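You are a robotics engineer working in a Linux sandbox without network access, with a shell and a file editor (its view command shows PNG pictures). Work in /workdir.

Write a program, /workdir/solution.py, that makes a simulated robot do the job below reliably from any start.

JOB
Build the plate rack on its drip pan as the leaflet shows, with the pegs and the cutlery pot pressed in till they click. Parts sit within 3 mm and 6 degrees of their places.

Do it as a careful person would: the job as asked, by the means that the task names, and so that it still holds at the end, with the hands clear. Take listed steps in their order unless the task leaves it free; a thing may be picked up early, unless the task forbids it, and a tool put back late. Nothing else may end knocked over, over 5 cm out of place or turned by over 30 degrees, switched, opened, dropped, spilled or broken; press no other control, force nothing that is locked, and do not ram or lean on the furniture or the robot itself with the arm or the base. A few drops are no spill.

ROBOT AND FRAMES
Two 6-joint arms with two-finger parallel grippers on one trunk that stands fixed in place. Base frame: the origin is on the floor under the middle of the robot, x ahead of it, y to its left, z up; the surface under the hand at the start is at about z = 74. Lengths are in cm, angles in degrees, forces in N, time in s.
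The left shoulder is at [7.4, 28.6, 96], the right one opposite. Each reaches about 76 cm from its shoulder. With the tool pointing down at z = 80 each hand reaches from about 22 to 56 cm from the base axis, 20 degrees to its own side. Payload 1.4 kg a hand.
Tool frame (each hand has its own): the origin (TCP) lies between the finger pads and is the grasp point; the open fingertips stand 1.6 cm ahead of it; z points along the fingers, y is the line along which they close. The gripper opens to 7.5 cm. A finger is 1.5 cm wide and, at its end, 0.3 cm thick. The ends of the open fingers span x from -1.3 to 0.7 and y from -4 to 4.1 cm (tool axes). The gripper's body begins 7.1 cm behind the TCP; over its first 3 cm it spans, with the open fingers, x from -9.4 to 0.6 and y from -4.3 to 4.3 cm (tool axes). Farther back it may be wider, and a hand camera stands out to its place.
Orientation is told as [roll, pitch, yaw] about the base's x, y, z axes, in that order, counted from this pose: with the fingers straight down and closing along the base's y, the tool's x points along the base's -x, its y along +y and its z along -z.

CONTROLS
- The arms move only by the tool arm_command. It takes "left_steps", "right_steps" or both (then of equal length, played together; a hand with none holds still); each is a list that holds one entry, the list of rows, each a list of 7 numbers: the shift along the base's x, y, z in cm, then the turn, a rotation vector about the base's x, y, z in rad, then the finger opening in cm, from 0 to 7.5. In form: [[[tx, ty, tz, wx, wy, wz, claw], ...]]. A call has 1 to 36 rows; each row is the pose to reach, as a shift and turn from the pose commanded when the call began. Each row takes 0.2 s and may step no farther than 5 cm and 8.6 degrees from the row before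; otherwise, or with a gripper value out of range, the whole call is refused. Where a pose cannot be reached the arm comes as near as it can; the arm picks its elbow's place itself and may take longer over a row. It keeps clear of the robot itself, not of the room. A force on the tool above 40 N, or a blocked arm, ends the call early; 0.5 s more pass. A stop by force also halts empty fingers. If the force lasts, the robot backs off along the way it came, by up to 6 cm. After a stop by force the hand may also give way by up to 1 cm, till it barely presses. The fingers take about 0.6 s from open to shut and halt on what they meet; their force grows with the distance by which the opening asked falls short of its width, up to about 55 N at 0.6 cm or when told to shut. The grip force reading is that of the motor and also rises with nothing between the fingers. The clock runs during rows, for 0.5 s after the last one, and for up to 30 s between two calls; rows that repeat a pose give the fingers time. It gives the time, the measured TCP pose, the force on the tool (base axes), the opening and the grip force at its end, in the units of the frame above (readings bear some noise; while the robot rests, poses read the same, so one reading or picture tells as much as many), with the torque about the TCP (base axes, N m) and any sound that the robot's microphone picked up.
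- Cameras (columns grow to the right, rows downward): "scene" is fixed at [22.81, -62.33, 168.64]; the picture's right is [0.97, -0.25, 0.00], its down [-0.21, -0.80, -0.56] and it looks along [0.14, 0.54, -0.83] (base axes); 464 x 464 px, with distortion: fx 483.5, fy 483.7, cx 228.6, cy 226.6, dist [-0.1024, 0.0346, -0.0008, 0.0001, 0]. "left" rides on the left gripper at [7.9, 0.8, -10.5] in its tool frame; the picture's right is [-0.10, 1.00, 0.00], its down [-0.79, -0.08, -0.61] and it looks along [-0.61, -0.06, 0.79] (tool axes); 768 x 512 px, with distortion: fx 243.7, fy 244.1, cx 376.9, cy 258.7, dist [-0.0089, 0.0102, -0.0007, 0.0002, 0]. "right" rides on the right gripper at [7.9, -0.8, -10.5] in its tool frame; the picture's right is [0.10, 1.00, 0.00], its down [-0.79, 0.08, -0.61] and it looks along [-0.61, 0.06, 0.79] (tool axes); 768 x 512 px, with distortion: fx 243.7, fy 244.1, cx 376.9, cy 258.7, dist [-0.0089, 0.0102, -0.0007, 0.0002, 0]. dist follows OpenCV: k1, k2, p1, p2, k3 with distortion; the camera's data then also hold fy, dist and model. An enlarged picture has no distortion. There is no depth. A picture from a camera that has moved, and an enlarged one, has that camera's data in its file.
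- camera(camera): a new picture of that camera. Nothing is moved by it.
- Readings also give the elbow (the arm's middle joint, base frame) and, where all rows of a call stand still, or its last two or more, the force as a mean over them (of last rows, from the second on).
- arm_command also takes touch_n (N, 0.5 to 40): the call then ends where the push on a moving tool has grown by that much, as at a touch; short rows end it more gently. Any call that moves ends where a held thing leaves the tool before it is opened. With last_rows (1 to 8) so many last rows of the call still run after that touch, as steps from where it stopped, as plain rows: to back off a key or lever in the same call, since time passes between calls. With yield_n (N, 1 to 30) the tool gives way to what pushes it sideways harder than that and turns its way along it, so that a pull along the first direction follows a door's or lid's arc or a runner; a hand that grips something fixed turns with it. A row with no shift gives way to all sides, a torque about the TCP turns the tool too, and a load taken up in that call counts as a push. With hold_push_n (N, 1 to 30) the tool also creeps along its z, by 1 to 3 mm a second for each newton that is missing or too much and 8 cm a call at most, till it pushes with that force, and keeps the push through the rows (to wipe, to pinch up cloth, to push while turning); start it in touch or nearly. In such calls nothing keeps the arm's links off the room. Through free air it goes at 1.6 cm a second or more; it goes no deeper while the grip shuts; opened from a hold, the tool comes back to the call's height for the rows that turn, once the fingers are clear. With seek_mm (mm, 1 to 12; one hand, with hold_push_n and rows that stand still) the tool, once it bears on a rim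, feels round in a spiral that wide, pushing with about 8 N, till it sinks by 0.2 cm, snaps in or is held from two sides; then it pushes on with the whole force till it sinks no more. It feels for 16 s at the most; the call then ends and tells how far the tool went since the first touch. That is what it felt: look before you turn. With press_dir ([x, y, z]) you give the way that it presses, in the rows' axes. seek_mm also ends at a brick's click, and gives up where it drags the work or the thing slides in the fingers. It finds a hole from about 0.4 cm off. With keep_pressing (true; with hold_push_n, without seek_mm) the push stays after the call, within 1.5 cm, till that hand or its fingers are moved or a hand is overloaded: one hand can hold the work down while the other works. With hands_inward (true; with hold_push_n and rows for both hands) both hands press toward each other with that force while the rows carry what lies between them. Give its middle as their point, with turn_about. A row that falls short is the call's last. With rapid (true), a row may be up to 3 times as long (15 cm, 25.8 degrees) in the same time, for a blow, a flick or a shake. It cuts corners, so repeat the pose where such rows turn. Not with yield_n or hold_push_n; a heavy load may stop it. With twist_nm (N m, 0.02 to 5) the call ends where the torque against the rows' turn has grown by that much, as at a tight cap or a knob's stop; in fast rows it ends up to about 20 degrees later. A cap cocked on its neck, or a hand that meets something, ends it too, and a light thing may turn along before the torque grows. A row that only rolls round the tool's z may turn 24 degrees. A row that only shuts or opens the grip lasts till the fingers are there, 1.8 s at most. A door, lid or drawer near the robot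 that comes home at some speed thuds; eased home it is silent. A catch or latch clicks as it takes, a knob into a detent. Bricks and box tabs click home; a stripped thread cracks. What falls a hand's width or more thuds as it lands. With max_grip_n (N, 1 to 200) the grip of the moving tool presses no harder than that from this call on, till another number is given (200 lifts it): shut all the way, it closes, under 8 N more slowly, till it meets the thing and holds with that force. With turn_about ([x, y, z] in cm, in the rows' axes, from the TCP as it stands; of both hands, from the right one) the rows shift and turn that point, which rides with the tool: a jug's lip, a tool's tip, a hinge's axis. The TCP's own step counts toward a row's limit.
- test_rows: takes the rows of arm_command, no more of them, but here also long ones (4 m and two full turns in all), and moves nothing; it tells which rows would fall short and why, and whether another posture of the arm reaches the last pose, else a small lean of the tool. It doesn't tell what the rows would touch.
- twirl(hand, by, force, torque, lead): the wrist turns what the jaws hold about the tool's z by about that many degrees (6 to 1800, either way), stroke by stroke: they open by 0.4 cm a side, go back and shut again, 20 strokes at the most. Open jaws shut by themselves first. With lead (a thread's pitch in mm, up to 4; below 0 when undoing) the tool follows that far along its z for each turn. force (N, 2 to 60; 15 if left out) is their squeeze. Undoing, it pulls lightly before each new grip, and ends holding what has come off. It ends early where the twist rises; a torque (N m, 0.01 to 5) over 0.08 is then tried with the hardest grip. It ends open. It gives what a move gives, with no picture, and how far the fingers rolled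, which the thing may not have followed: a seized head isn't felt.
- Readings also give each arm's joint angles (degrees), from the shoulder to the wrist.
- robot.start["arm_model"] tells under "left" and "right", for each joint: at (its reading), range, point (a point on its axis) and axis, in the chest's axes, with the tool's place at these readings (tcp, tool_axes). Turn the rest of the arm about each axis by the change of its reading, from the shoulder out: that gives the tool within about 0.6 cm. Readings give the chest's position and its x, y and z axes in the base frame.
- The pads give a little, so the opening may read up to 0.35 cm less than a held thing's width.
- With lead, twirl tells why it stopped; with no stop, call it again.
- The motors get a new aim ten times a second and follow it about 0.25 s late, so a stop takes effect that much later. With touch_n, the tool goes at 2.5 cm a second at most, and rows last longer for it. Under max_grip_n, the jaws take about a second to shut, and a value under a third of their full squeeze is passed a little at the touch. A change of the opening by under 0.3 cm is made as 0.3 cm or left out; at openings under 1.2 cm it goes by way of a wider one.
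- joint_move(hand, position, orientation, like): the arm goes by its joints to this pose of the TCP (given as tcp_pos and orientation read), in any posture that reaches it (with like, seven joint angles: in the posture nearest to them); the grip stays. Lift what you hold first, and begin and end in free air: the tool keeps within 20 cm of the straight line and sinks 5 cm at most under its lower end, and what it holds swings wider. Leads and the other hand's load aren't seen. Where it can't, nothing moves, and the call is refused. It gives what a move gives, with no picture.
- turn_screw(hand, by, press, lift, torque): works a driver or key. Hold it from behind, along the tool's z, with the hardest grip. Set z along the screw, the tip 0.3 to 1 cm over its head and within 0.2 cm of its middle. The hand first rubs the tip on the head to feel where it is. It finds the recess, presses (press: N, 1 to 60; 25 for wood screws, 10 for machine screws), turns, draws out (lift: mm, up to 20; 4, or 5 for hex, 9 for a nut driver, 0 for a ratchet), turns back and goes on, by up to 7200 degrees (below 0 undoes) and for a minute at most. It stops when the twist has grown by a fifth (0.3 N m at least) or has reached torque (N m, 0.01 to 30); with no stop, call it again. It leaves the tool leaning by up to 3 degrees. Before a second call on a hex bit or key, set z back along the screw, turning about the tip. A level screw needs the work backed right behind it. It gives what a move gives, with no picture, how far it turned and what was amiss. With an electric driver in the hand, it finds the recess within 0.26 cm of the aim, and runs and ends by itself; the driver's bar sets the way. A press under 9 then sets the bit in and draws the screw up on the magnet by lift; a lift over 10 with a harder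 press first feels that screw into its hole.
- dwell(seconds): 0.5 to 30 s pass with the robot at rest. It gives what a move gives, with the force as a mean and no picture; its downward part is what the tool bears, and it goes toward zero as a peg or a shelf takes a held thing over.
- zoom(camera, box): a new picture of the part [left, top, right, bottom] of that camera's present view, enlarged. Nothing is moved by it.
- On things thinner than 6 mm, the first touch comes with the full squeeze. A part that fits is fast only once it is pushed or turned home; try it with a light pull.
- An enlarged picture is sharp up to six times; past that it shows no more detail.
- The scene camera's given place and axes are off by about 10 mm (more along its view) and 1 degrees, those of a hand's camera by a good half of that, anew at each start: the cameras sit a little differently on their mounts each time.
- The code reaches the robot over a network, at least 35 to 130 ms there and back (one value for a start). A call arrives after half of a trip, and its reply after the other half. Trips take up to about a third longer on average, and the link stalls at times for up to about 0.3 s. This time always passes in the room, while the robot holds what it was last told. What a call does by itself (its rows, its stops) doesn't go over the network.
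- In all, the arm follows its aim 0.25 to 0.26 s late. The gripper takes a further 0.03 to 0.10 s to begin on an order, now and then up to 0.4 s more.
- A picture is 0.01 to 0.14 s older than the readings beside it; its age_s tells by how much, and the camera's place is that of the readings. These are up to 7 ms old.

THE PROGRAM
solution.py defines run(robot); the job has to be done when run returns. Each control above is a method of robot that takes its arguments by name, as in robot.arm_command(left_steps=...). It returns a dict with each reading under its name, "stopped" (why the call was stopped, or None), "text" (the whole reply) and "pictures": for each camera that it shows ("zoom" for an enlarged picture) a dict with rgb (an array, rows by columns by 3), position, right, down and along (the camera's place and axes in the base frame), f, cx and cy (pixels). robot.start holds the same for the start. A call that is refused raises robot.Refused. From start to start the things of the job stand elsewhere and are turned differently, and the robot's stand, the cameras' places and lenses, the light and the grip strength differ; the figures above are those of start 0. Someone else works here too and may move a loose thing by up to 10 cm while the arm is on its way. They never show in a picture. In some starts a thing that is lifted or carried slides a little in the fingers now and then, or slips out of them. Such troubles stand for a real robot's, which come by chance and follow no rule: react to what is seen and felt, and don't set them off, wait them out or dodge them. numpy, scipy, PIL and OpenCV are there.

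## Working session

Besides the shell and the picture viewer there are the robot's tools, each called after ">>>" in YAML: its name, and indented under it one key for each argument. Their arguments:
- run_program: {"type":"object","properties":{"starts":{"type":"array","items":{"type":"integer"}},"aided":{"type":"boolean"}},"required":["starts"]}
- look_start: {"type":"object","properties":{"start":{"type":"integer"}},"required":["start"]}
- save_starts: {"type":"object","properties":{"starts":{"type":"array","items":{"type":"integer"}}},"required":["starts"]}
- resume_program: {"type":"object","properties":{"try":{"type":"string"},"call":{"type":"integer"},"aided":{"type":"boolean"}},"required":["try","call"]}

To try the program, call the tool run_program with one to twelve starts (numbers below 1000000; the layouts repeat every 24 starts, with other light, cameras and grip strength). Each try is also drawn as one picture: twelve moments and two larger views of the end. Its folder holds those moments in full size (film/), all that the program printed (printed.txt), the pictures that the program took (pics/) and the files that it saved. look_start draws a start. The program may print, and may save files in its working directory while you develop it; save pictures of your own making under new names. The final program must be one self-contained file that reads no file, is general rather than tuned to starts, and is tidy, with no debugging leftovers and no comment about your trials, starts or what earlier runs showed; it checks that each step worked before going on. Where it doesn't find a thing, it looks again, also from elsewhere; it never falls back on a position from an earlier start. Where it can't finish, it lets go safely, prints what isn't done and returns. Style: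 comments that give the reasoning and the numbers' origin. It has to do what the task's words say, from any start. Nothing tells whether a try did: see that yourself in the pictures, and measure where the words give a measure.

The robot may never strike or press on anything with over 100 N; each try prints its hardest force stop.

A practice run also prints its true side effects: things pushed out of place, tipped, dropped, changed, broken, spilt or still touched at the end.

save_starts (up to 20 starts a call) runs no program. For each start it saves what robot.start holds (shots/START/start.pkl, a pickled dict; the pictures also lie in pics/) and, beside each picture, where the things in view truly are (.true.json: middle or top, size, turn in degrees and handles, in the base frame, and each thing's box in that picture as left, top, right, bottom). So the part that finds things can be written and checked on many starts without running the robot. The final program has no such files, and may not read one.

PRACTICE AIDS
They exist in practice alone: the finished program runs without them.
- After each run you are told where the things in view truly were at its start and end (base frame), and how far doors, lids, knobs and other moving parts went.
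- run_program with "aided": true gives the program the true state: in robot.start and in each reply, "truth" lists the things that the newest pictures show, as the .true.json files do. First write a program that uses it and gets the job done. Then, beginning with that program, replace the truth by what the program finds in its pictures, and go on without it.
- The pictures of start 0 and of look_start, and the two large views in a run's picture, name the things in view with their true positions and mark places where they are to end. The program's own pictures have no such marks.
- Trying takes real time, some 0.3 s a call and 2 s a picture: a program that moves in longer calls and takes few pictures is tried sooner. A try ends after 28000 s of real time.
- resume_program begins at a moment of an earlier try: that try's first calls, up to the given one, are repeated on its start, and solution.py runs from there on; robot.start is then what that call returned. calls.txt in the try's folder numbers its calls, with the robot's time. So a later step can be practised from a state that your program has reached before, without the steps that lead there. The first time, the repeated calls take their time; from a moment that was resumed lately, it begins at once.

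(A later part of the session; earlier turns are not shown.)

```bash
cd /workdir; wc -l src/*; cat src/e_world.py src/i_find.py
```

```text
   104 src/a_geom.py
    92 src/b_kin.py
   227 src/c_shapes.py
   177 src/d_view.py
   206 src/e_world.py
   203 src/f_arm.py
    88 src/g_plan.py
   156 src/h_grasp.py
   191 src/i_find.py
   266 src/j_job.py
   466 src/k_rack.py
  2176 total


# ---------------------------------------------------------------------------------------------
# What is known: one Kalman filter over both arms' errors and the poses of all things
# ---------------------------------------------------------------------------------------------

FIT_FLOOR = spread(0.02, 0.06)   # what no single fit can be surer than, the shapes being approximate
PILE_FLOOR = spread(0.07, 0.25)  # likewise for parts that lie on each other with play and are fitted as one
GATE = 30                        # chi-square of six numbers that chance passes once in 25,000 times
ENOUGH = 0.33                    # share of an outline that meets edges; wrong places give about 0.2
PLAIN = 0.5                      # a share that is believed even where the thing wasn't expected
CLEAR = 0.7                      # a share that no other place will better


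class Thing:
    """A part or a fixture. `frame` is in the base frame, or in the tool's while an arm holds it."""

    def __init__(self, kind, frame=None):
        self.kind, self.shape, self.frame = kind, SHAPES[kind], frame
        self.holder, self.slot, self.last_fit, self.riders = None, None, None, []
        self.origin = self.collar = None  # the pose that it was taken from; a peg's pose in the stand's frame
        self.sought = False               # whether the table was searched for it since it went missing

    def amend(self, step):
        self.frame = nudged(self.frame, step)

    @property
    def pose(self):
        return self.holder.tool @ self.frame if self.holder else self.frame

    def vague(self, eye):
        """Steps that one picture can't tell. Only a peg's width would show how far off it is and how it
        leans toward the eye, and a fault of 0.3 mm in that width would make 5 mm or 5 degrees."""
        sight = unit(self.pose[:3, 3] - eye)
        steps = block_diag(1.5 * sight, 0.2 * unit(np.cross(sight, self.pose[:3, 2])))
        return steps if "peg" in self.kind else steps[:0]

    def quality(self, fit):
        """How well a fit bears the thing out. The marks of round parts are too faint to ask for."""
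        return fit.support if "peg" in self.kind or self.kind == "pot" else min(fit.support, fit.marks)


class World:
    def __init__(self):
        self.cov, self.members = np.zeros((0, 0)), []

    @property
    def things(self):
        return [member for member in self.members if isinstance(member, Thing)]

    def enter(self, member, cov):
        member.slot = np.arange(len(self.cov), len(self.cov) + len(cov))
        self.cov = block_diag(self.cov, cov)
        self.members.append(member)
        return member

    def forget(self, thing):
        self.members.remove(thing)
        self.cov = np.delete(np.delete(self.cov, thing.slot, 0), thing.slot, 1)
        for member in self.members:
            member.slot = member.slot - 6 * (member.slot > thing.slot[0])
        thing.frame, thing.holder = thing.pose, None

    def state(self):
        return self.cov.copy(), [(member, dict(vars(member))) for member in self.members]

    def revert(self, state):
        self.cov, self.members = state[0].copy(), [member for member, _ in state[1]]
        for member, values in state[1]:
            vars(member).update(values)

    def wide(self, slot, matrix):
        """A matrix that acts on one member's numbers, widened to act on all."""
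        out = np.zeros((len(matrix), len(self.cov)))
        out[:, slot] = matrix
        return out

    def remap(self, slot, matrix, added=0):
        """The errors in `slot` become matrix @ (all errors), plus new ones of covariance `added`."""
        rows = matrix @ self.cov
        self.cov[slot], self.cov[:, slot] = rows, rows.T
        self.cov[np.ix_(slot, slot)] = rows @ matrix.T + added

    def loosen(self, things, cov):
        """The things may have moved together; cov is in the axes of the first and about its origin."""
        first = things[0].frame
        lever = sum(self.wide(thing.slot, (carried(thing.frame[:3, 3] - first[:3, 3]) @ in_axes(first)).T)
                    for thing in things)
        self.cov += lever.T @ cov @ lever

    def learn(self, matrix, prior, step, cov):
        """Take in that matrix @ errors, of covariance `prior` so far, is `step` with covariance `cov`."""
        gain = np.linalg.solve(prior, matrix @ self.cov).T
        self.cov -= gain @ (prior - cov) @ gain.T
        self.cov = (self.cov + self.cov.T) / 2
        change = gain @ step
        for member in self.members:
            member.amend(change[member.slot])

    def slopes(self, thing, point):
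        """How the errors make a thing step at this point, in the base's axes."""
        own, arm = carried(point - thing.pose[:3, 3]), thing.holder
        if not arm:
            return self.wide(thing.slot, own)
        return (self.wide(thing.slot, own @ in_axes(arm.tool))
                + self.wide(arm.slot, carried(point - arm.tool[:3, 3]) @ arm.tool_slopes()))

    def assume(self, thing, base, point, step, cov, axes=slice(6)):
        """Take in that the thing lies a step farther from its base than thought, give or take cov."""
        matrix = (self.slopes(thing, point) - self.slopes(base, point))[axes]
        self.learn(matrix, matrix @ self.cov @ matrix.T + cov, step, 0)

    def spawn(self, thing, base, local, cov):
        """Enter a thing that sits at `local` in the frame of a base, give or take cov."""
        thing.frame = base.frame @ local
        self.enter(thing, cov)
        self.remap(thing.slot, self.wide(base.slot, carried(thing.frame[:3, 3] - base.frame[:3, 3])), cov)
        return thing

    def hand_over(self, thing, arm):
        """From now on the thing rides with this arm's tool, or with none."""
        hand, at = arm or thing.holder, thing.pose
        ride = self.wide(hand.slot, carried(at[:3, 3] - hand.tool[:3, 3]) @ hand.tool_slopes())
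        own = self.wide(thing.slot, np.eye(6))
        self.remap(thing.slot, in_axes(hand.tool).T @ (own - ride) if arm else in_axes(hand.tool) @ own + ride)
        thing.holder, thing.frame = arm, inv(hand.tool) @ at if arm else at

    def solids(self, without):
        """All that may be in the way of a look, each with the pose of the base frame in its own."""
        return [(CHEST, pose())] + [(member.shape, inv(member.pose)) for member in self.members if member not in without]

    def outline(self, view, thing, riders=()):
        """A function from a pose of the thing to those of its rows, and of its riders', that nothing known hides."""
        eye, group = view.eye[:3, 3], [(member.shape, inv(thing.pose) @ member.pose) for member in (thing, *riders)]
        others = self.solids((thing, view.arm, *riders))

        def visible(frame):
            rows = np.vstack([moved_rows(local, shape.outline(apply(inv(frame @ local), eye))) for shape, local in group])
            ahead = apply(inv(view.eye) @ frame, rows[:, :3])
            rows = rows[view.shows(view.pixels(ahead)) & (ahead[:, 2] > 3) & (norm(ahead) < 65)]
            for solid, back in [(shape, inv(frame @ local)) for shape, local in group] + others:
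                rows = rows[~solid.hides(apply(back @ frame, rows[:, :3]), apply(back, eye))]
            return rows
        return visible

    def apparent(self, thing, arm, at):
        """How the errors make a thing at this pose seem to step in the arm's camera."""
        matrix = -self.wide(arm.slot, carried(at[:3, 3] - arm.eye[:3, 3]) @ arm.mount_slopes())
        ride = self.wide(arm.slot, carried(at[:3, 3] - arm.tool[:3, 3]) @ arm.tool_slopes())
        return matrix + self.slopes(thing, at[:3, 3]) - ride if thing else matrix

    def see_fingers(self, view):
        """The fingers tell how the camera sits on its mount."""
        arm = view.arm
        rows, matrix = finger_outline(arm.width), self.apparent(None, arm, arm.tool)
        prior = matrix @ self.cov @ matrix.T + spread(0.05, 0.5)
        fit = view.fit(lambda frame: rows, arm.tool, prior)
        if fit.support > 0.6:
            self.learn(matrix, prior, fit.step, fit.cov)
        return fit.support > 0.6

    def see(self, thing, view, astray=None, riders=(), firm=False):
        """Fit a thing, with any riders as one, in the view and learn from it. `astray` is the covariance, in
        the thing's axes, of a move that it may have made unseen; that is only believed if it fits clearly
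        better. A thing that shows plainly a little way off is taken to have crept there, unless it is `firm`."""
        view.eye, at = view.arm.eye, thing.pose
        matrix, outline = self.apparent(thing, view.arm, at), self.outline(view, thing, riders)
        prior = matrix @ self.cov @ matrix.T + (PILE_FLOOR if riders else FIT_FLOOR)
        vague = thing.vague(view.eye[:3, 3])
        fit = view.fit(outline, at, prior, vague)
        if fit and astray is not None and thing.quality(fit) < CLEAR:
            wider = prior + in_axes(at) @ astray @ in_axes(at).T
            other = view.fit(outline, at, wider, vague)
            if other and other.score > 1.15 * fit.score and other.support > fit.support and thing.quality(other) > ENOUGH:
                self.loosen([thing, *riders], astray)
                fit, prior = other, wider
        thing.last_fit = fit
        if not fit or thing.quality(fit) < ENOUGH:
            return False
        if fit.surprise > GATE:
            if firm or thing.quality(fit) < PLAIN:
                return False
            crept = np.outer(fit.step, fit.step)
            self.loosen([thing, *riders], in_axes(at).T @ crept @ in_axes(at))
            prior = prior + crept
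        # A long step is taken along slopes that only hold for short ones, so less is learnt from it.
        bent = spread(0.04 * norm(fit.step[:3]), 0.04 * math.degrees(norm(fit.step[3:])))
        self.learn(matrix, prior + bent, fit.step, fit.cov + 2 * bent)
        return True

    def swap_if_better(self, thing, view, lookalikes):
        """Put a thing that was just seen at one of the poses that look much the same (given in its own
        frame), if its marks show clearly better there. Tells whether they do."""
        outline, loose = self.outline(view, thing, thing.riders), spread(0.25, 1)
        fits = [(view.fit(outline, frame, loose), frame) for frame in thing.frame @ np.array([pose(), *lookalikes])]
        now = fits[0][0]
        better = [(fit, frame) for fit, frame in fits
                  if now and fit and fit.marks > now.marks + 0.08 and fit.support > now.support - 0.03 and fit.score > 0.9 * now.score]
        if better:
            fit, frame = max(better, key=lambda pair: pair[0].marks)
            move = nudged(frame, fit.step) @ inv(thing.frame)
            for member in (thing, *thing.riders):
                self.remap(member.slot, self.slopes(member, (move @ member.frame)[:3, 3]))
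                member.frame = move @ member.frame
            self.loosen([thing, *thing.riders], loose)
        return bool(better)


# ---------------------------------------------------------------------------------------------
# Finding a thing whose place is unknown
# ---------------------------------------------------------------------------------------------

TABLE_LOW, TABLE_HIGH = np.array([8, -70]), np.array([82, 86])  # all that the arms can get at
PLAN_LEVEL, PLAN_SCALE = TABLE_Z + 1.8, 8  # plans are drawn for the height of a rail, at 8 pixels a cm
ON_SOMETHING = TABLE_Z + 0.4               # midway between the table and a board
CONVINCING = 0.40                          # things rate 0.55 to 0.8 where they are, and under 0.4 elsewhere


class Look:
    """What a kind of thing is sought by: its resting pose and how unsure that is (in its own axes),
    the outline that shows from above at one height, and the turns that this outline cannot tell.
    A bar that lies along the edge of a board is rolled by about `roll` degrees either way."""

    def __init__(self, rest, cov, rows, turns=(0,), roll=0, sweep=180, least=0.3):
        self.cov, self.rows, self.turns, self.sweep, self.least = cov, rows, turns, sweep, least
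        self.rests = [rest] + [rest @ pose(1.5 * UP, turn([math.radians(side * roll), 0, 0])) @ pose(-1.5 * UP)
                               for side in (-1, 1) if roll]


def top_rows(kind, z):
    rows = SHAPES[kind].outline(np.array([0, 0, 1000.0]))
    return rows[(abs(rows[:, 2] - z) < 0.01) & (abs(rows[:, 5]) < 0.1)]


def lying(radius, length):
    """A round part on its side, with its axis along x."""
    return pose((-length / 2, 0, ON_SOMETHING + radius), turn([0, math.pi / 2, 0]))


def peg_look(length):
    rows = [stroke([(0, side * PEG_RADIUS, 0), (0, side * PEG_RADIUS, length)], (0, side, 0)) for side in (-1, 1)]
    rows += [stroke([(0, -0.5, z), (0, 0.5, z)], (0, 0, z), spacing=0.2) for z in (-0.6, length)]
    return Look(lying(PEG_RADIUS, length), spread((1.5, 0.5, 0.8), (3, 6, 0.1)), np.vstack(rows), (0, 180))


FLAT = spread((0.6, 0.6, 0.02), (0.02, 0.02, 2))
LOOKS = {
    "pan": Look(pose(TABLE_Z * UP), FLAT, top_rows("pan", PAN_RIM)),
    "stand": Look(pose(TABLE_Z * UP), FLAT, top_rows("stand", BOARD[2]), sweep=360),
    "foot": Look(pose(ON_SOMETHING * UP), spread(0.5, (10, 2, 2)), top_rows("foot", FOOT[2]), roll=22),
    "plain rail": Look(pose(ON_SOMETHING * UP), spread(0.5, (6, 2, 2)), top_rows("plain rail", RAIL[2]), roll=16),
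    "green rail": Look(pose(ON_SOMETHING * UP), spread(0.5, (6, 2, 2)), top_rows("plain rail", RAIL[2]), (0, 180), roll=16),
    "pot": Look(lying(POT_RADIUS, POT_HEIGHT), spread((0.4, 0.8, 0.8), (12, 3, 0.1)), None, range(0, 360, 20), least=0.07),
    **{kind: peg_look(height) for kind, height in PEG_HEIGHT.items()},
}


def plan_of(view, things):
    """The view as from a camera in the same place that looks straight down, so that a flat outline
    looks alike wherever it lies. The known things are masked, except the flat ones that others lie on."""
    foot = view.eye[:2, 3]
    low, high = np.maximum(TABLE_LOW, foot.round() - 48), np.minimum(TABLE_HIGH, foot.round() + 48)
    x, y = np.meshgrid(np.arange(low[0], high[0], 1 / PLAN_SCALE), np.arange(high[1], low[1], -1 / PLAN_SCALE))
    pixels = view.project(np.dstack([x, y, 0 * x + PLAN_LEVEL]))
    plan = View({"rgb": view.sample(pixels, view.rgb), "f": PLAN_SCALE * (view.eye[2, 3] - PLAN_LEVEL),
                 "cx": PLAN_SCALE * (foot[0] - low[0]), "cy": PLAN_SCALE * (high[1] - foot[1])},
                pose(view.eye[:3, 3], np.diag([1, -1, -1])))
    plan.faint, plan.covered = view.faint, np.uint8(~view.shows(pixels))
    corners = np.array(list(itertools.product((-1, 1), repeat=3)))
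    for thing in things:
        for middle, half in zip(thing.shape.middles, thing.shape.halves):
            points = apply(thing.pose, middle + corners * (half + 0.15))
            if half[2] > 0.5 and points[:, 2].max() < view.eye[2, 3] - 3:
                cv2.fillConvexPoly(plan.covered, cv2.convexHull(plan.project(points).astype(np.int32)), 1)
    return plan


def outline_scores(look, plan, yaws):
    """How well the outline meets edges, for each yaw and every fourth pixel. What is masked gets
    the score of plain clutter, so that a thing is neither lost nor made up there."""
    maps, pad, clutter = plan.edge_maps(4), 25 * PLAN_SCALE // 2, 64
    height, width = maps.shape[1:]
    maps = np.pad(np.where(plan.covered[::2, ::2], np.uint8(clutter), maps), ((0, 0), (pad, pad), (pad, pad)),
                  constant_values=clutter)
    rows = look.rows[::len(look.rows) // 110 + 1]
    scores = np.zeros((len(yaws), height // 2, width // 2), np.float32)
    for score, yaw in zip(scores, yaws):
        at, normal, _, _ = plan.lay_out(rows, pose((*plan.eye[:2, 3], 0), yawed(yaw)) @ look.rests[0])
        for layer, (x, y) in zip(edge_bins(normal), np.round((at - plan.centre) / 2).astype(int).clip(-pad, pad) + pad):
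            score += maps[layer, y:y + height:2, x:x + width:2]
    return scores / (255 * len(rows))


def dot_scores(plan):
    """How thickly small dark dots lie, for every fourth pixel: the pot is known by its holes."""
    light = cv2.GaussianBlur(plan.lab[..., 0], (0, 0), 0.7)
    xx, yy, xy = (cv2.Sobel(light, -1, *order, scale=0.25) for order in ((2, 0), (0, 2), (1, 1)))
    hollow = np.maximum(0, (xx + yy) / 2 - np.hypot((xx - yy) / 2, xy)) ** 2 * (plan.covered == 0)
    return cv2.GaussianBlur(hollow / (hollow + 4), (0, 0), 1.5 * PLAN_SCALE)[None, ::4, ::4]


def sightings(look, plan, count):
    """The best few spots in the plan, as scores and poses on the floor."""
    yaws = np.arange(0, look.sweep, 3.0)
    scores = dot_scores(plan) if look.rows is None else outline_scores(look, plan, yaws)
    level = apply(look.rests[0], (0, 0, 0) if look.rows is None else look.rows[0, :3])[2]
    peaks = np.argwhere(scores == ndimage.maximum_filter(scores, (7, 5, 5), mode="wrap"))
    return [(scores[k, y, x], pose((*plan.on_level((4 * x + 0.5, 4 * y + 0.5), level)[:2], 0), yawed(yaws[k])))
            for k, y, x in peaks[np.argsort(-scores[tuple(peaks.T)])[:count]]]


def replay(views):
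    """Each view in turn, while its arm is thought of as being where it took it."""
    for view in views:
        arm, now = view.arm, view.arm.q
        arm.q = view.q
        arm.unsettle(0)
        view.eye = arm.eye
        yield view
        arm.q = now
        arm.unsettle(0)


def is_green(thing, view):
    """By the hue of its top: bare wood has 70 to 100 degrees in Lab, the green rail about 175."""
    pixels = view.project(apply(thing.frame, np.linspace((-13, 0.9, RAIL[2]), (13, 0.9, RAIL[2]), 40)))
    shown = view.shows(pixels)
    return shown.any() and yaw_of(np.median(view.sample(pixels[:, None], view.lab)[shown, 0, 1:], 0) @ yawed(45)[:2, :2]) % 360 > 90


def rating(world, thing, views):
    """Fit the thing in the first view and, if it shows there, in the next three. Tells how well its outline
    and its marks meet edges; a thing of which little shows rates lower. The other views have to agree."""
    if not all([world.see(thing, view, firm=True) for view in replay(views[:1])]):
        return 0
    if "rail" in thing.kind and is_green(thing, views[0]) != ("green" in thing.kind):
        return 0
    first = thing.last_fit
    fits = [(True, first)] + [(world.see(thing, view, firm=True), thing.last_fit) for view in replay(views[1:4])]
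    others = Room([(other.shape, other.pose) for other in world.things if other is not thing])
    balls = thing.shape.balls()
    sunk = others.distance(apply(thing.frame, 0.6 * thing.shape.middles[:1]))[0] < -0.1
    if sunk or (others.distance(apply(thing.frame, balls[:, :3])) - balls[:, 3]).min() > BOARD[2] + 0.7:
        return 0  # nothing lies inside another thing, or floats higher than a board would hold it
    met, marked = np.hstack([[fit.met, fit.marked] for _, fit in fits if fit])
    marked = marked if marked.any() else 1 - marked
    value = math.sqrt(met.sum() / (len(met) + 30) * (met @ marked) / (marked.sum() + 10))
    if value > CONVINCING:
        fits += [(world.see(thing, view, firm=True), thing.last_fit) for view in replay(views[4:])]
    return value * (np.mean([shown for shown, fit in fits if fit]) > 0.45)


def candidates(world, look, views):
    """Distinct spots, the likeliest first, each with the view that showed it and the others, the nearest first."""
    seen = [(score, spot, view) for view in replay(views) for score, spot in sightings(look, plan_of(view, world.things), 5)]
    taken = []
    for score, spot, view in sorted(seen, key=lambda sighting: -sighting[0]):
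        if score > look.least and sum(norm(spot[:2, 3] - other[:2, 3]) < 2.5 and abs(spot[:2, 0] @ other[:2, 1]) < 0.12 for other in taken) < 2:
            taken.append(spot)
            middle = spot[:3, 3] + PLAN_LEVEL * UP
            yield spot, sorted(views, key=lambda other: (other is not view, not other.shows(other.project(middle), 20),
                                                         norm(other.eye[:3, 3] - middle)))


def find(world, thing, views):
    """Enter the thing where the views show its kind best; tells whether they do show it."""
    look, before, last = LOOKS[thing.kind], world.state(), thing.frame
    spots, best, state = list(itertools.islice(candidates(world, look, views), 12)), CONVINCING, None
    for rest in look.rests:
        for count, ((spot, order), yaw) in enumerate(itertools.product(spots, look.turns), 1):
            thing.frame = frame = spot @ pose(rotation=yawed(yaw)) @ rest
            world.enter(thing, in_axes(frame) @ look.cov @ in_axes(frame).T + spread((0.5, 0.5, 0), 0))
            value = rating(world, thing, order)
            if value > best:
                best, state = value, world.state()
            world.revert(before)
            if state and count >= 6 and yaw == look.turns[-1]:
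                break
        if best > PLAIN:
            break
    thing.frame = last
    world.revert(state or before)
    return state is not None


def review(world, views):
    """Go over the views twice more with open mind. The first of them were read with the arms' errors
    still unknown, and an edge that was mistaken then would otherwise hold the filter off the truth."""
    for _ in range(2):
        for arm in {view.arm for view in views}:
            joints = arm.slot[:MOUNT.start]
            world.cov[np.ix_(joints, joints)] += ARM_PRIOR[:MOUNT.start, :MOUNT.start] / 4
        for thing in world.things:
            world.loosen([thing], LOOKS[thing.kind].cov / 4)
        for view in replay(views):
            for thing in world.things:
                world.see(thing, view, firm=True)
```

```bash
cd /workdir; cat src/j_job.py
```

```text
# ---------------------------------------------------------------------------------------------
# The two arms at the table: looking, travelling, taking and passing things
# ---------------------------------------------------------------------------------------------

LEAFLET = Shape(plain=[((-30, 5, 16), (54, 10, 34))])  # with room for its spread, in a frame that leans back
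LEAFLET_AT = pose((0, 20, 0), turn([-0.38, 0, 0]))     # from the peg stand
# Moves that may have gone unseen: of a part between the pads (tool axes), and of one that lies about.
# A thing that was moved farther than that counts as missing and is sought anew.
SLIDE = spread((0.6, 0.05, 0.6), (0.5, 5, 0.5))
NUDGE = spread((0.4, 0.4, 0.05), (0.3, 0.3, 2))
# Poses, in a thing's own frame, at which it looks much the same: a hole or a pin farther on, or end for end.
BY_HOLES = [pose((x, 0, 0)) for x in (-9.75, -4.75, 4.75, 9.75)]
LOOKALIKES = {"foot": [pose((x, 0, 0)) for x in PIN_X[::2]], "plain rail": BY_HOLES,
              "green rail": BY_HOLES + [pose(rotation=yawed(180))], "pot": [pose(POT_HEIGHT * UP, turn([math.pi, 0, 0]))],
              "pan": BY_HOLES[1:3] + [pose((0, y, 0)) for y in PIN_X[::2]]}
# Places to look from, mirrored for the two arms: degrees inward about the shoulder, radius, height,
# lean, and degrees that the camera glances inward. Each spot of the table shows from two or more.
STATIONS = [(35, 27, 100, 12, 0), (45, 30, 93, 20, -30), (40, 35, 101, 25, 20), (35, 24, 97, -12, 0), (15, 35, 101, 25, -25),
            (5, 27, 100, 12, 0), (-10, 22, 97, -12, 0), (-15, 35, 101, 25, 25), (-40, 35, 101, 25, 0), (-45, 24, 97, -5, 0)]


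def between_pads(thing, cov):
    """A covariance in the axes of the tool that holds the thing, put into the thing's own."""
    return in_axes(thing.frame).T @ cov @ in_axes(thing.frame)


def shifts(reach, step):
    """A square grid of shifts on the table, the shortest first."""
    return sorted(itertools.product(range(-reach, reach + 1, step), repeat=2), key=norm)


def framing(thing):
    return WIDE if thing.kind == "foot" or "rail" in thing.kind else CLOSE


class Bench:
    def __init__(self, robot):
        self.world = World()
        self.arms = [Arm(robot, side, self.world) for side in ("left", "right")]
        self.pan, self.stand, self.pot = Thing("pan"), Thing("stand"), Thing("pot")
        self.kit = [self.pan, self.stand, *map(Thing, ("green rail", "plain rail", "plain rail", "foot", "foot")), self.pot]
        self.view, self.surveys = None, 0

    def other(self, arm):
        return self.arms[arm is self.arms[0]]

    def held(self, arm):
        return next((thing for thing in self.world.things if thing.holder is arm), None)

    def room(self, *solids, without=None):
        """All that stands on the table, and any further solids. A fixture that is being sought still counts where it was."""
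        things = dict.fromkeys([*self.world.things, self.stand, self.pan, *self.pan.riders])
        solids += tuple((thing.shape, thing.frame) for thing in things
                        if thing.frame is not None and not thing.holder and thing is not without)
        leaflet = [(LEAFLET, self.stand.frame @ LEAFLET_AT)] if self.stand.frame is not None else []
        return Room([*solids, *leaflet, (CHEST, pose())])

    def surroundings(self, arm):
        """The room with the other arm in it, and the balls of this hand and its load."""
        other, load, balls = self.other(arm), self.held(arm), hand_balls(max(arm.width, arm.opening))
        if load:
            own = load.shape.balls()
            balls = np.r_[balls, np.c_[apply(load.frame, own[:, :3]), own[:, 3]]]
        return self.room(arm_solid(other, other.tool, other.width)), balls

    def travel(self, arm, goal, pace=3.5):
        room, balls = self.surroundings(arm)
        arm.follow(room.route(arm, goal, balls), pace)

    def reaches(self, arm, goal):
        """Travel to a pose that the job can do without, and tell whether the arm got there."""
        try:
            self.travel(arm, goal)
        except Unreachable:
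            return False
        return True

    def first_free(self, arm, tools, wanted):
        """The first of the tool poses that is in reach and has the wanted clearance, or None."""
        (room, balls), tools = self.surroundings(arm), np.array(tools)
        good = np.isfinite(strain(arm, tools)) & (room.clearance(arm, tools, balls) > wanted)
        return tools[good.argmax()] if good.any() else None

    def park(self, arm):
        way = math.copysign(55, arm.linkage.base[1])
        goal = tool_pose(arm.linkage.base + yawed(way) @ [27, 0, 3], way, 10)
        if norm(gap(goal, arm.tool)) > 6:
            self.travel(arm, goal)

    # -- Looking

    def look(self, arm, box, watched=(), fingers=False):
        """Take a picture and learn from all that shows in it; returns what did. The rack and the fixtures come
        first, as they tell where the camera is. The watched things and the hand's own load may have moved a little."""
        world, load, astray = self.world, self.held(arm), {thing: NUDGE for thing in watched}
        if load and not HANDLING[load.kind].fills(arm.width):
            raise Missing([load])
        self.view = view = arm.picture(box)
        if fingers:
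            world.see_fingers(view)
        view.cover_gripper(arm.mount, arm.width, 0.2)
        order, seen = world.things, []
        for thing in order:
            thing.last_fit = None
            if thing is load or thing.holder and thing in watched:
                astray[thing] = between_pads(thing, SLIDE)
        # One part of the rack may show a single edge and be fitted to the wrong one, so first all count together.
        if self.pan in order and self.pan.riders:
            if world.see(self.pan, view, astray.pop(self.pan, None), self.pan.riders):
                seen.append(self.pan)
            else:
                order = [thing for thing in order if thing not in (self.pan, *self.pan.riders)]
        first = [*reversed(self.pan.riders), self.pan, self.stand]
        order.sort(key=lambda thing: first.index(thing) if thing in first else len(first) + bool(thing.holder))
        seen += [thing for thing in order if world.see(thing, view, astray.get(thing))]
        view.eye = arm.eye
        return seen

    def confirm(self, arm, box, *things):
        """Look, and if need be again with less trust in the arm, before giving up on the things' places."""
        for box in (box, WIDE):
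            seen = self.look(arm, box, things)
            if all(thing in seen for thing in things):
                return
            arm.unsettle(0.3, 3)
        raise Missing([thing for thing in things if thing not in seen])

    def rule_out_lookalikes(self, thing):
        if thing.kind in LOOKALIKES and self.world.swap_if_better(thing, self.view, LOOKALIKES[thing.kind]):
            raise Failed(f"the {thing.kind} lies otherwise than it seemed")

    def lose(self, thing):
        for member in (thing, *thing.riders):
            self.world.forget(member)
        thing.sought = False

    def survey(self):
        """Look at all of the table, each time from slightly other places. Returns the views,
        and gives up on the places of the things that mostly didn't show where they should."""
        views, verdicts, aside = [], {thing: [] for thing in self.world.things}, (0, 9, -9)[self.surveys % 3]
        for arm in self.arms:
            self.park(self.other(arm))
            inward = -math.copysign(1, arm.linkage.base[1])
            arm.opening = arm.opening if self.held(arm) else FULL_OPEN
            for count, (azimuth, radius, z, lean, glance) in enumerate(STATIONS):
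                x, y, _ = arm.linkage.base + yawed(inward * (azimuth + aside)) @ [radius + abs(aside) / 3, 0, 0]
                tool = self.first_free(arm, [tool_pose([x, y, z + up], inward * (azimuth + glance), lean) for up in (0, 4)], 2.5)
                if tool is not None and self.reaches(arm, tool):
                    seen = self.look(arm, WIDE, fingers=not self.surveys and count < 3)
                    views.append(self.view)
                    for thing in verdicts:
                        verdicts[thing] += [thing in seen] if thing.last_fit and not thing.holder else []
        self.surveys += 1
        for thing, shown in verdicts.items():
            if len(shown) > 2 and np.mean(shown) < 0.3 and thing not in self.pan.riders:
                self.lose(thing)
        return views

    # -- Taking and passing

    def close_on(self, arm, thing, grasp, lying=True):
        """From back along the fingers, go in by sight and shut them on the thing."""
        how = HANDLING[thing.kind]
        arm.opening = how.opening
        arm.tried.append(thing.frame @ grasp)
        self.travel(arm, backed(thing.frame @ grasp, BACK))
        self.confirm(arm, WIDE, thing)
        if lying:
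            self.rule_out_lookalikes(thing)
        arm.settle(backed(thing.frame @ grasp, BACK), 0.4)
        if not arm.line(thing.frame @ grasp):
            raise Failed(f"the {thing.kind} is out of the {arm.side} arm's reach")
        self.confirm(arm, framing(thing), thing)
        arm.settle(thing.frame @ grasp, 0.17)
        arm.grip(0)
        if not how.fills(arm.width):
            raise Missing([thing])

    def take(self, arm, thing):
        """The thing now rides with the hand. The pads have centred it and squared it to themselves."""
        self.world.hand_over(thing, arm)
        self.world.loosen([thing], between_pads(thing, spread((0.08, 0.3, 0.08), (2, 0.7, 2))))

    def pick(self, arm, thing, grasp):
        self.park(self.other(arm))
        self.close_on(arm, thing, grasp)
        thing.origin = thing.frame
        self.take(arm, thing)
        arm.line(raised(arm.tool, LIFT))
        self.confirm(arm, framing(thing), thing)

    def pass_over(self, thing, meeting, grasp):
        giver, taker = thing.holder, self.other(thing.holder)
        self.travel(giver, meeting)
        self.confirm(giver, framing(thing), thing)
        self.world.hand_over(thing, None)
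        try:
            self.close_on(taker, thing, grasp, lying=False)
        except Failed:
            self.world.hand_over(thing, giver)
            raise
        self.take(taker, thing)
        giver.grip(HANDLING[thing.kind].opening)
        giver.line(backed(giver.tool, BACK))
        self.park(giver)
        self.confirm(taker, framing(thing), thing)

    def descend(self, thing, frame, reach):
        """Aim the held thing at a pose and then ever lower, by `reach` at most, till it is held up: till
        the arm trails by more than friction explains, or pushes. A harder push would bend the wrist."""
        arm, idle = thing.holder, thing.holder.force[2]
        for depth in np.arange(0, reach, 0.33):
            arm.steer(raised(frame, -depth) @ inv(thing.frame), free=False)
            trail, push = thing.pose[2, 3] - frame[2, 3] + depth, arm.force[2] - idle
            if trail > 0.75 or push > 7 or trail > 0.45 and push > 3:
                break
        arm.unsettle(0.5, 2)
        self.world.loosen([thing], between_pads(thing, spread(0.03, 0.2)))

    def let_go(self, thing):
        arm = thing.holder
        if norm(gap(arm.aim, arm.read)[:3]) > 0.25:
            arm.steer(arm.tool, free=False)  # a hand that still pushes would drop as it opens
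        self.world.hand_over(thing, None)
        self.world.loosen([thing], spread(0.12, 1))
        arm.grip(HANDLING[thing.kind].opening)
        arm.unsettle(0, 1.5)
        arm.line(backed(arm.tool, BACK))

    def set_down(self, thing):
        """Put a held thing back where it was taken from, or else on the nearest free spot."""
        arm, balls = thing.holder, thing.shape.balls()
        lowest = (apply(thing.pose, balls[:, :3])[:, 2] - balls[:, 3]).min()
        spots = [pose((x, y, TABLE_Z - lowest)) @ thing.pose for x, y in shifts(20, 4)]
        # The table is known to reach as far toward the robot as the peg board does.
        spots = [spot for spot in spots if apply(inv(self.stand.frame) @ spot, balls[:, :3])[:, 1].min() > 4 - BOARD[1] / 2]
        tools = raised(np.array([*thing.origin @ HANDLING[thing.kind].spins, *spots]), LIFT) @ inv(thing.frame)
        tool = self.first_free(arm, tools, 1.0)
        if tool is None:
            raise Failed(f"there is no room to set the {thing.kind} down")
        rest = raised(tool, -LIFT) @ thing.frame
        self.travel(arm, tool)
        self.look(arm, framing(thing))
        self.descend(thing, raised(rest, 1.8), 3)
        self.let_go(thing)

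    def onward(self, giver, kind, grasp, finish, again):
        """The best way to pass a part to the other hand, and if need be and `again` back once more,
        given each arm's cost to finish with each grasp: its cost, meeting pose and the taker's grasp."""
        how, taker = HANDLING[kind], self.other(giver)
        cost, meetings = takeovers(giver, taker, kind, grasp)
        least, rest = cost.min((0, 2)), finish[taker].copy()
        if again and np.isinf(least + rest).all():
            for k in np.argsort(least)[:min(8, np.isfinite(least).sum())]:
                rest[k] = self.onward(taker, kind, how.grasps[k], finish, False)[0]
        cost += rest[:, None]
        for m, k, s in zip(*np.unravel_index(np.argsort(cost, None)[:min(30, np.isfinite(cost).sum())], cost.shape)):
            frame, theirs = meetings[m] @ inv(grasp), how.spins[s] @ how.grasps[k]
            tools = np.array([frame @ theirs, backed(frame @ theirs, BACK), meetings[m], backed(meetings[m], BACK)])
            room, hand = self.room(arm_solid(giver, meetings[m], how.opening)), hand_balls(how.opening)
            if (room.clearance(taker, tools[:2], hand).min() > 0.3 and self.room().clearance(giver, tools[2:], hand).min() > 2
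                    and self.room().distance(np.r_[riding(tools[0], hand), apply(frame, SHAPES[kind].balls()[:, :3])]).min() > 4):
                return cost[m, k, s], meetings[m], theirs
        return np.inf, None, None
```

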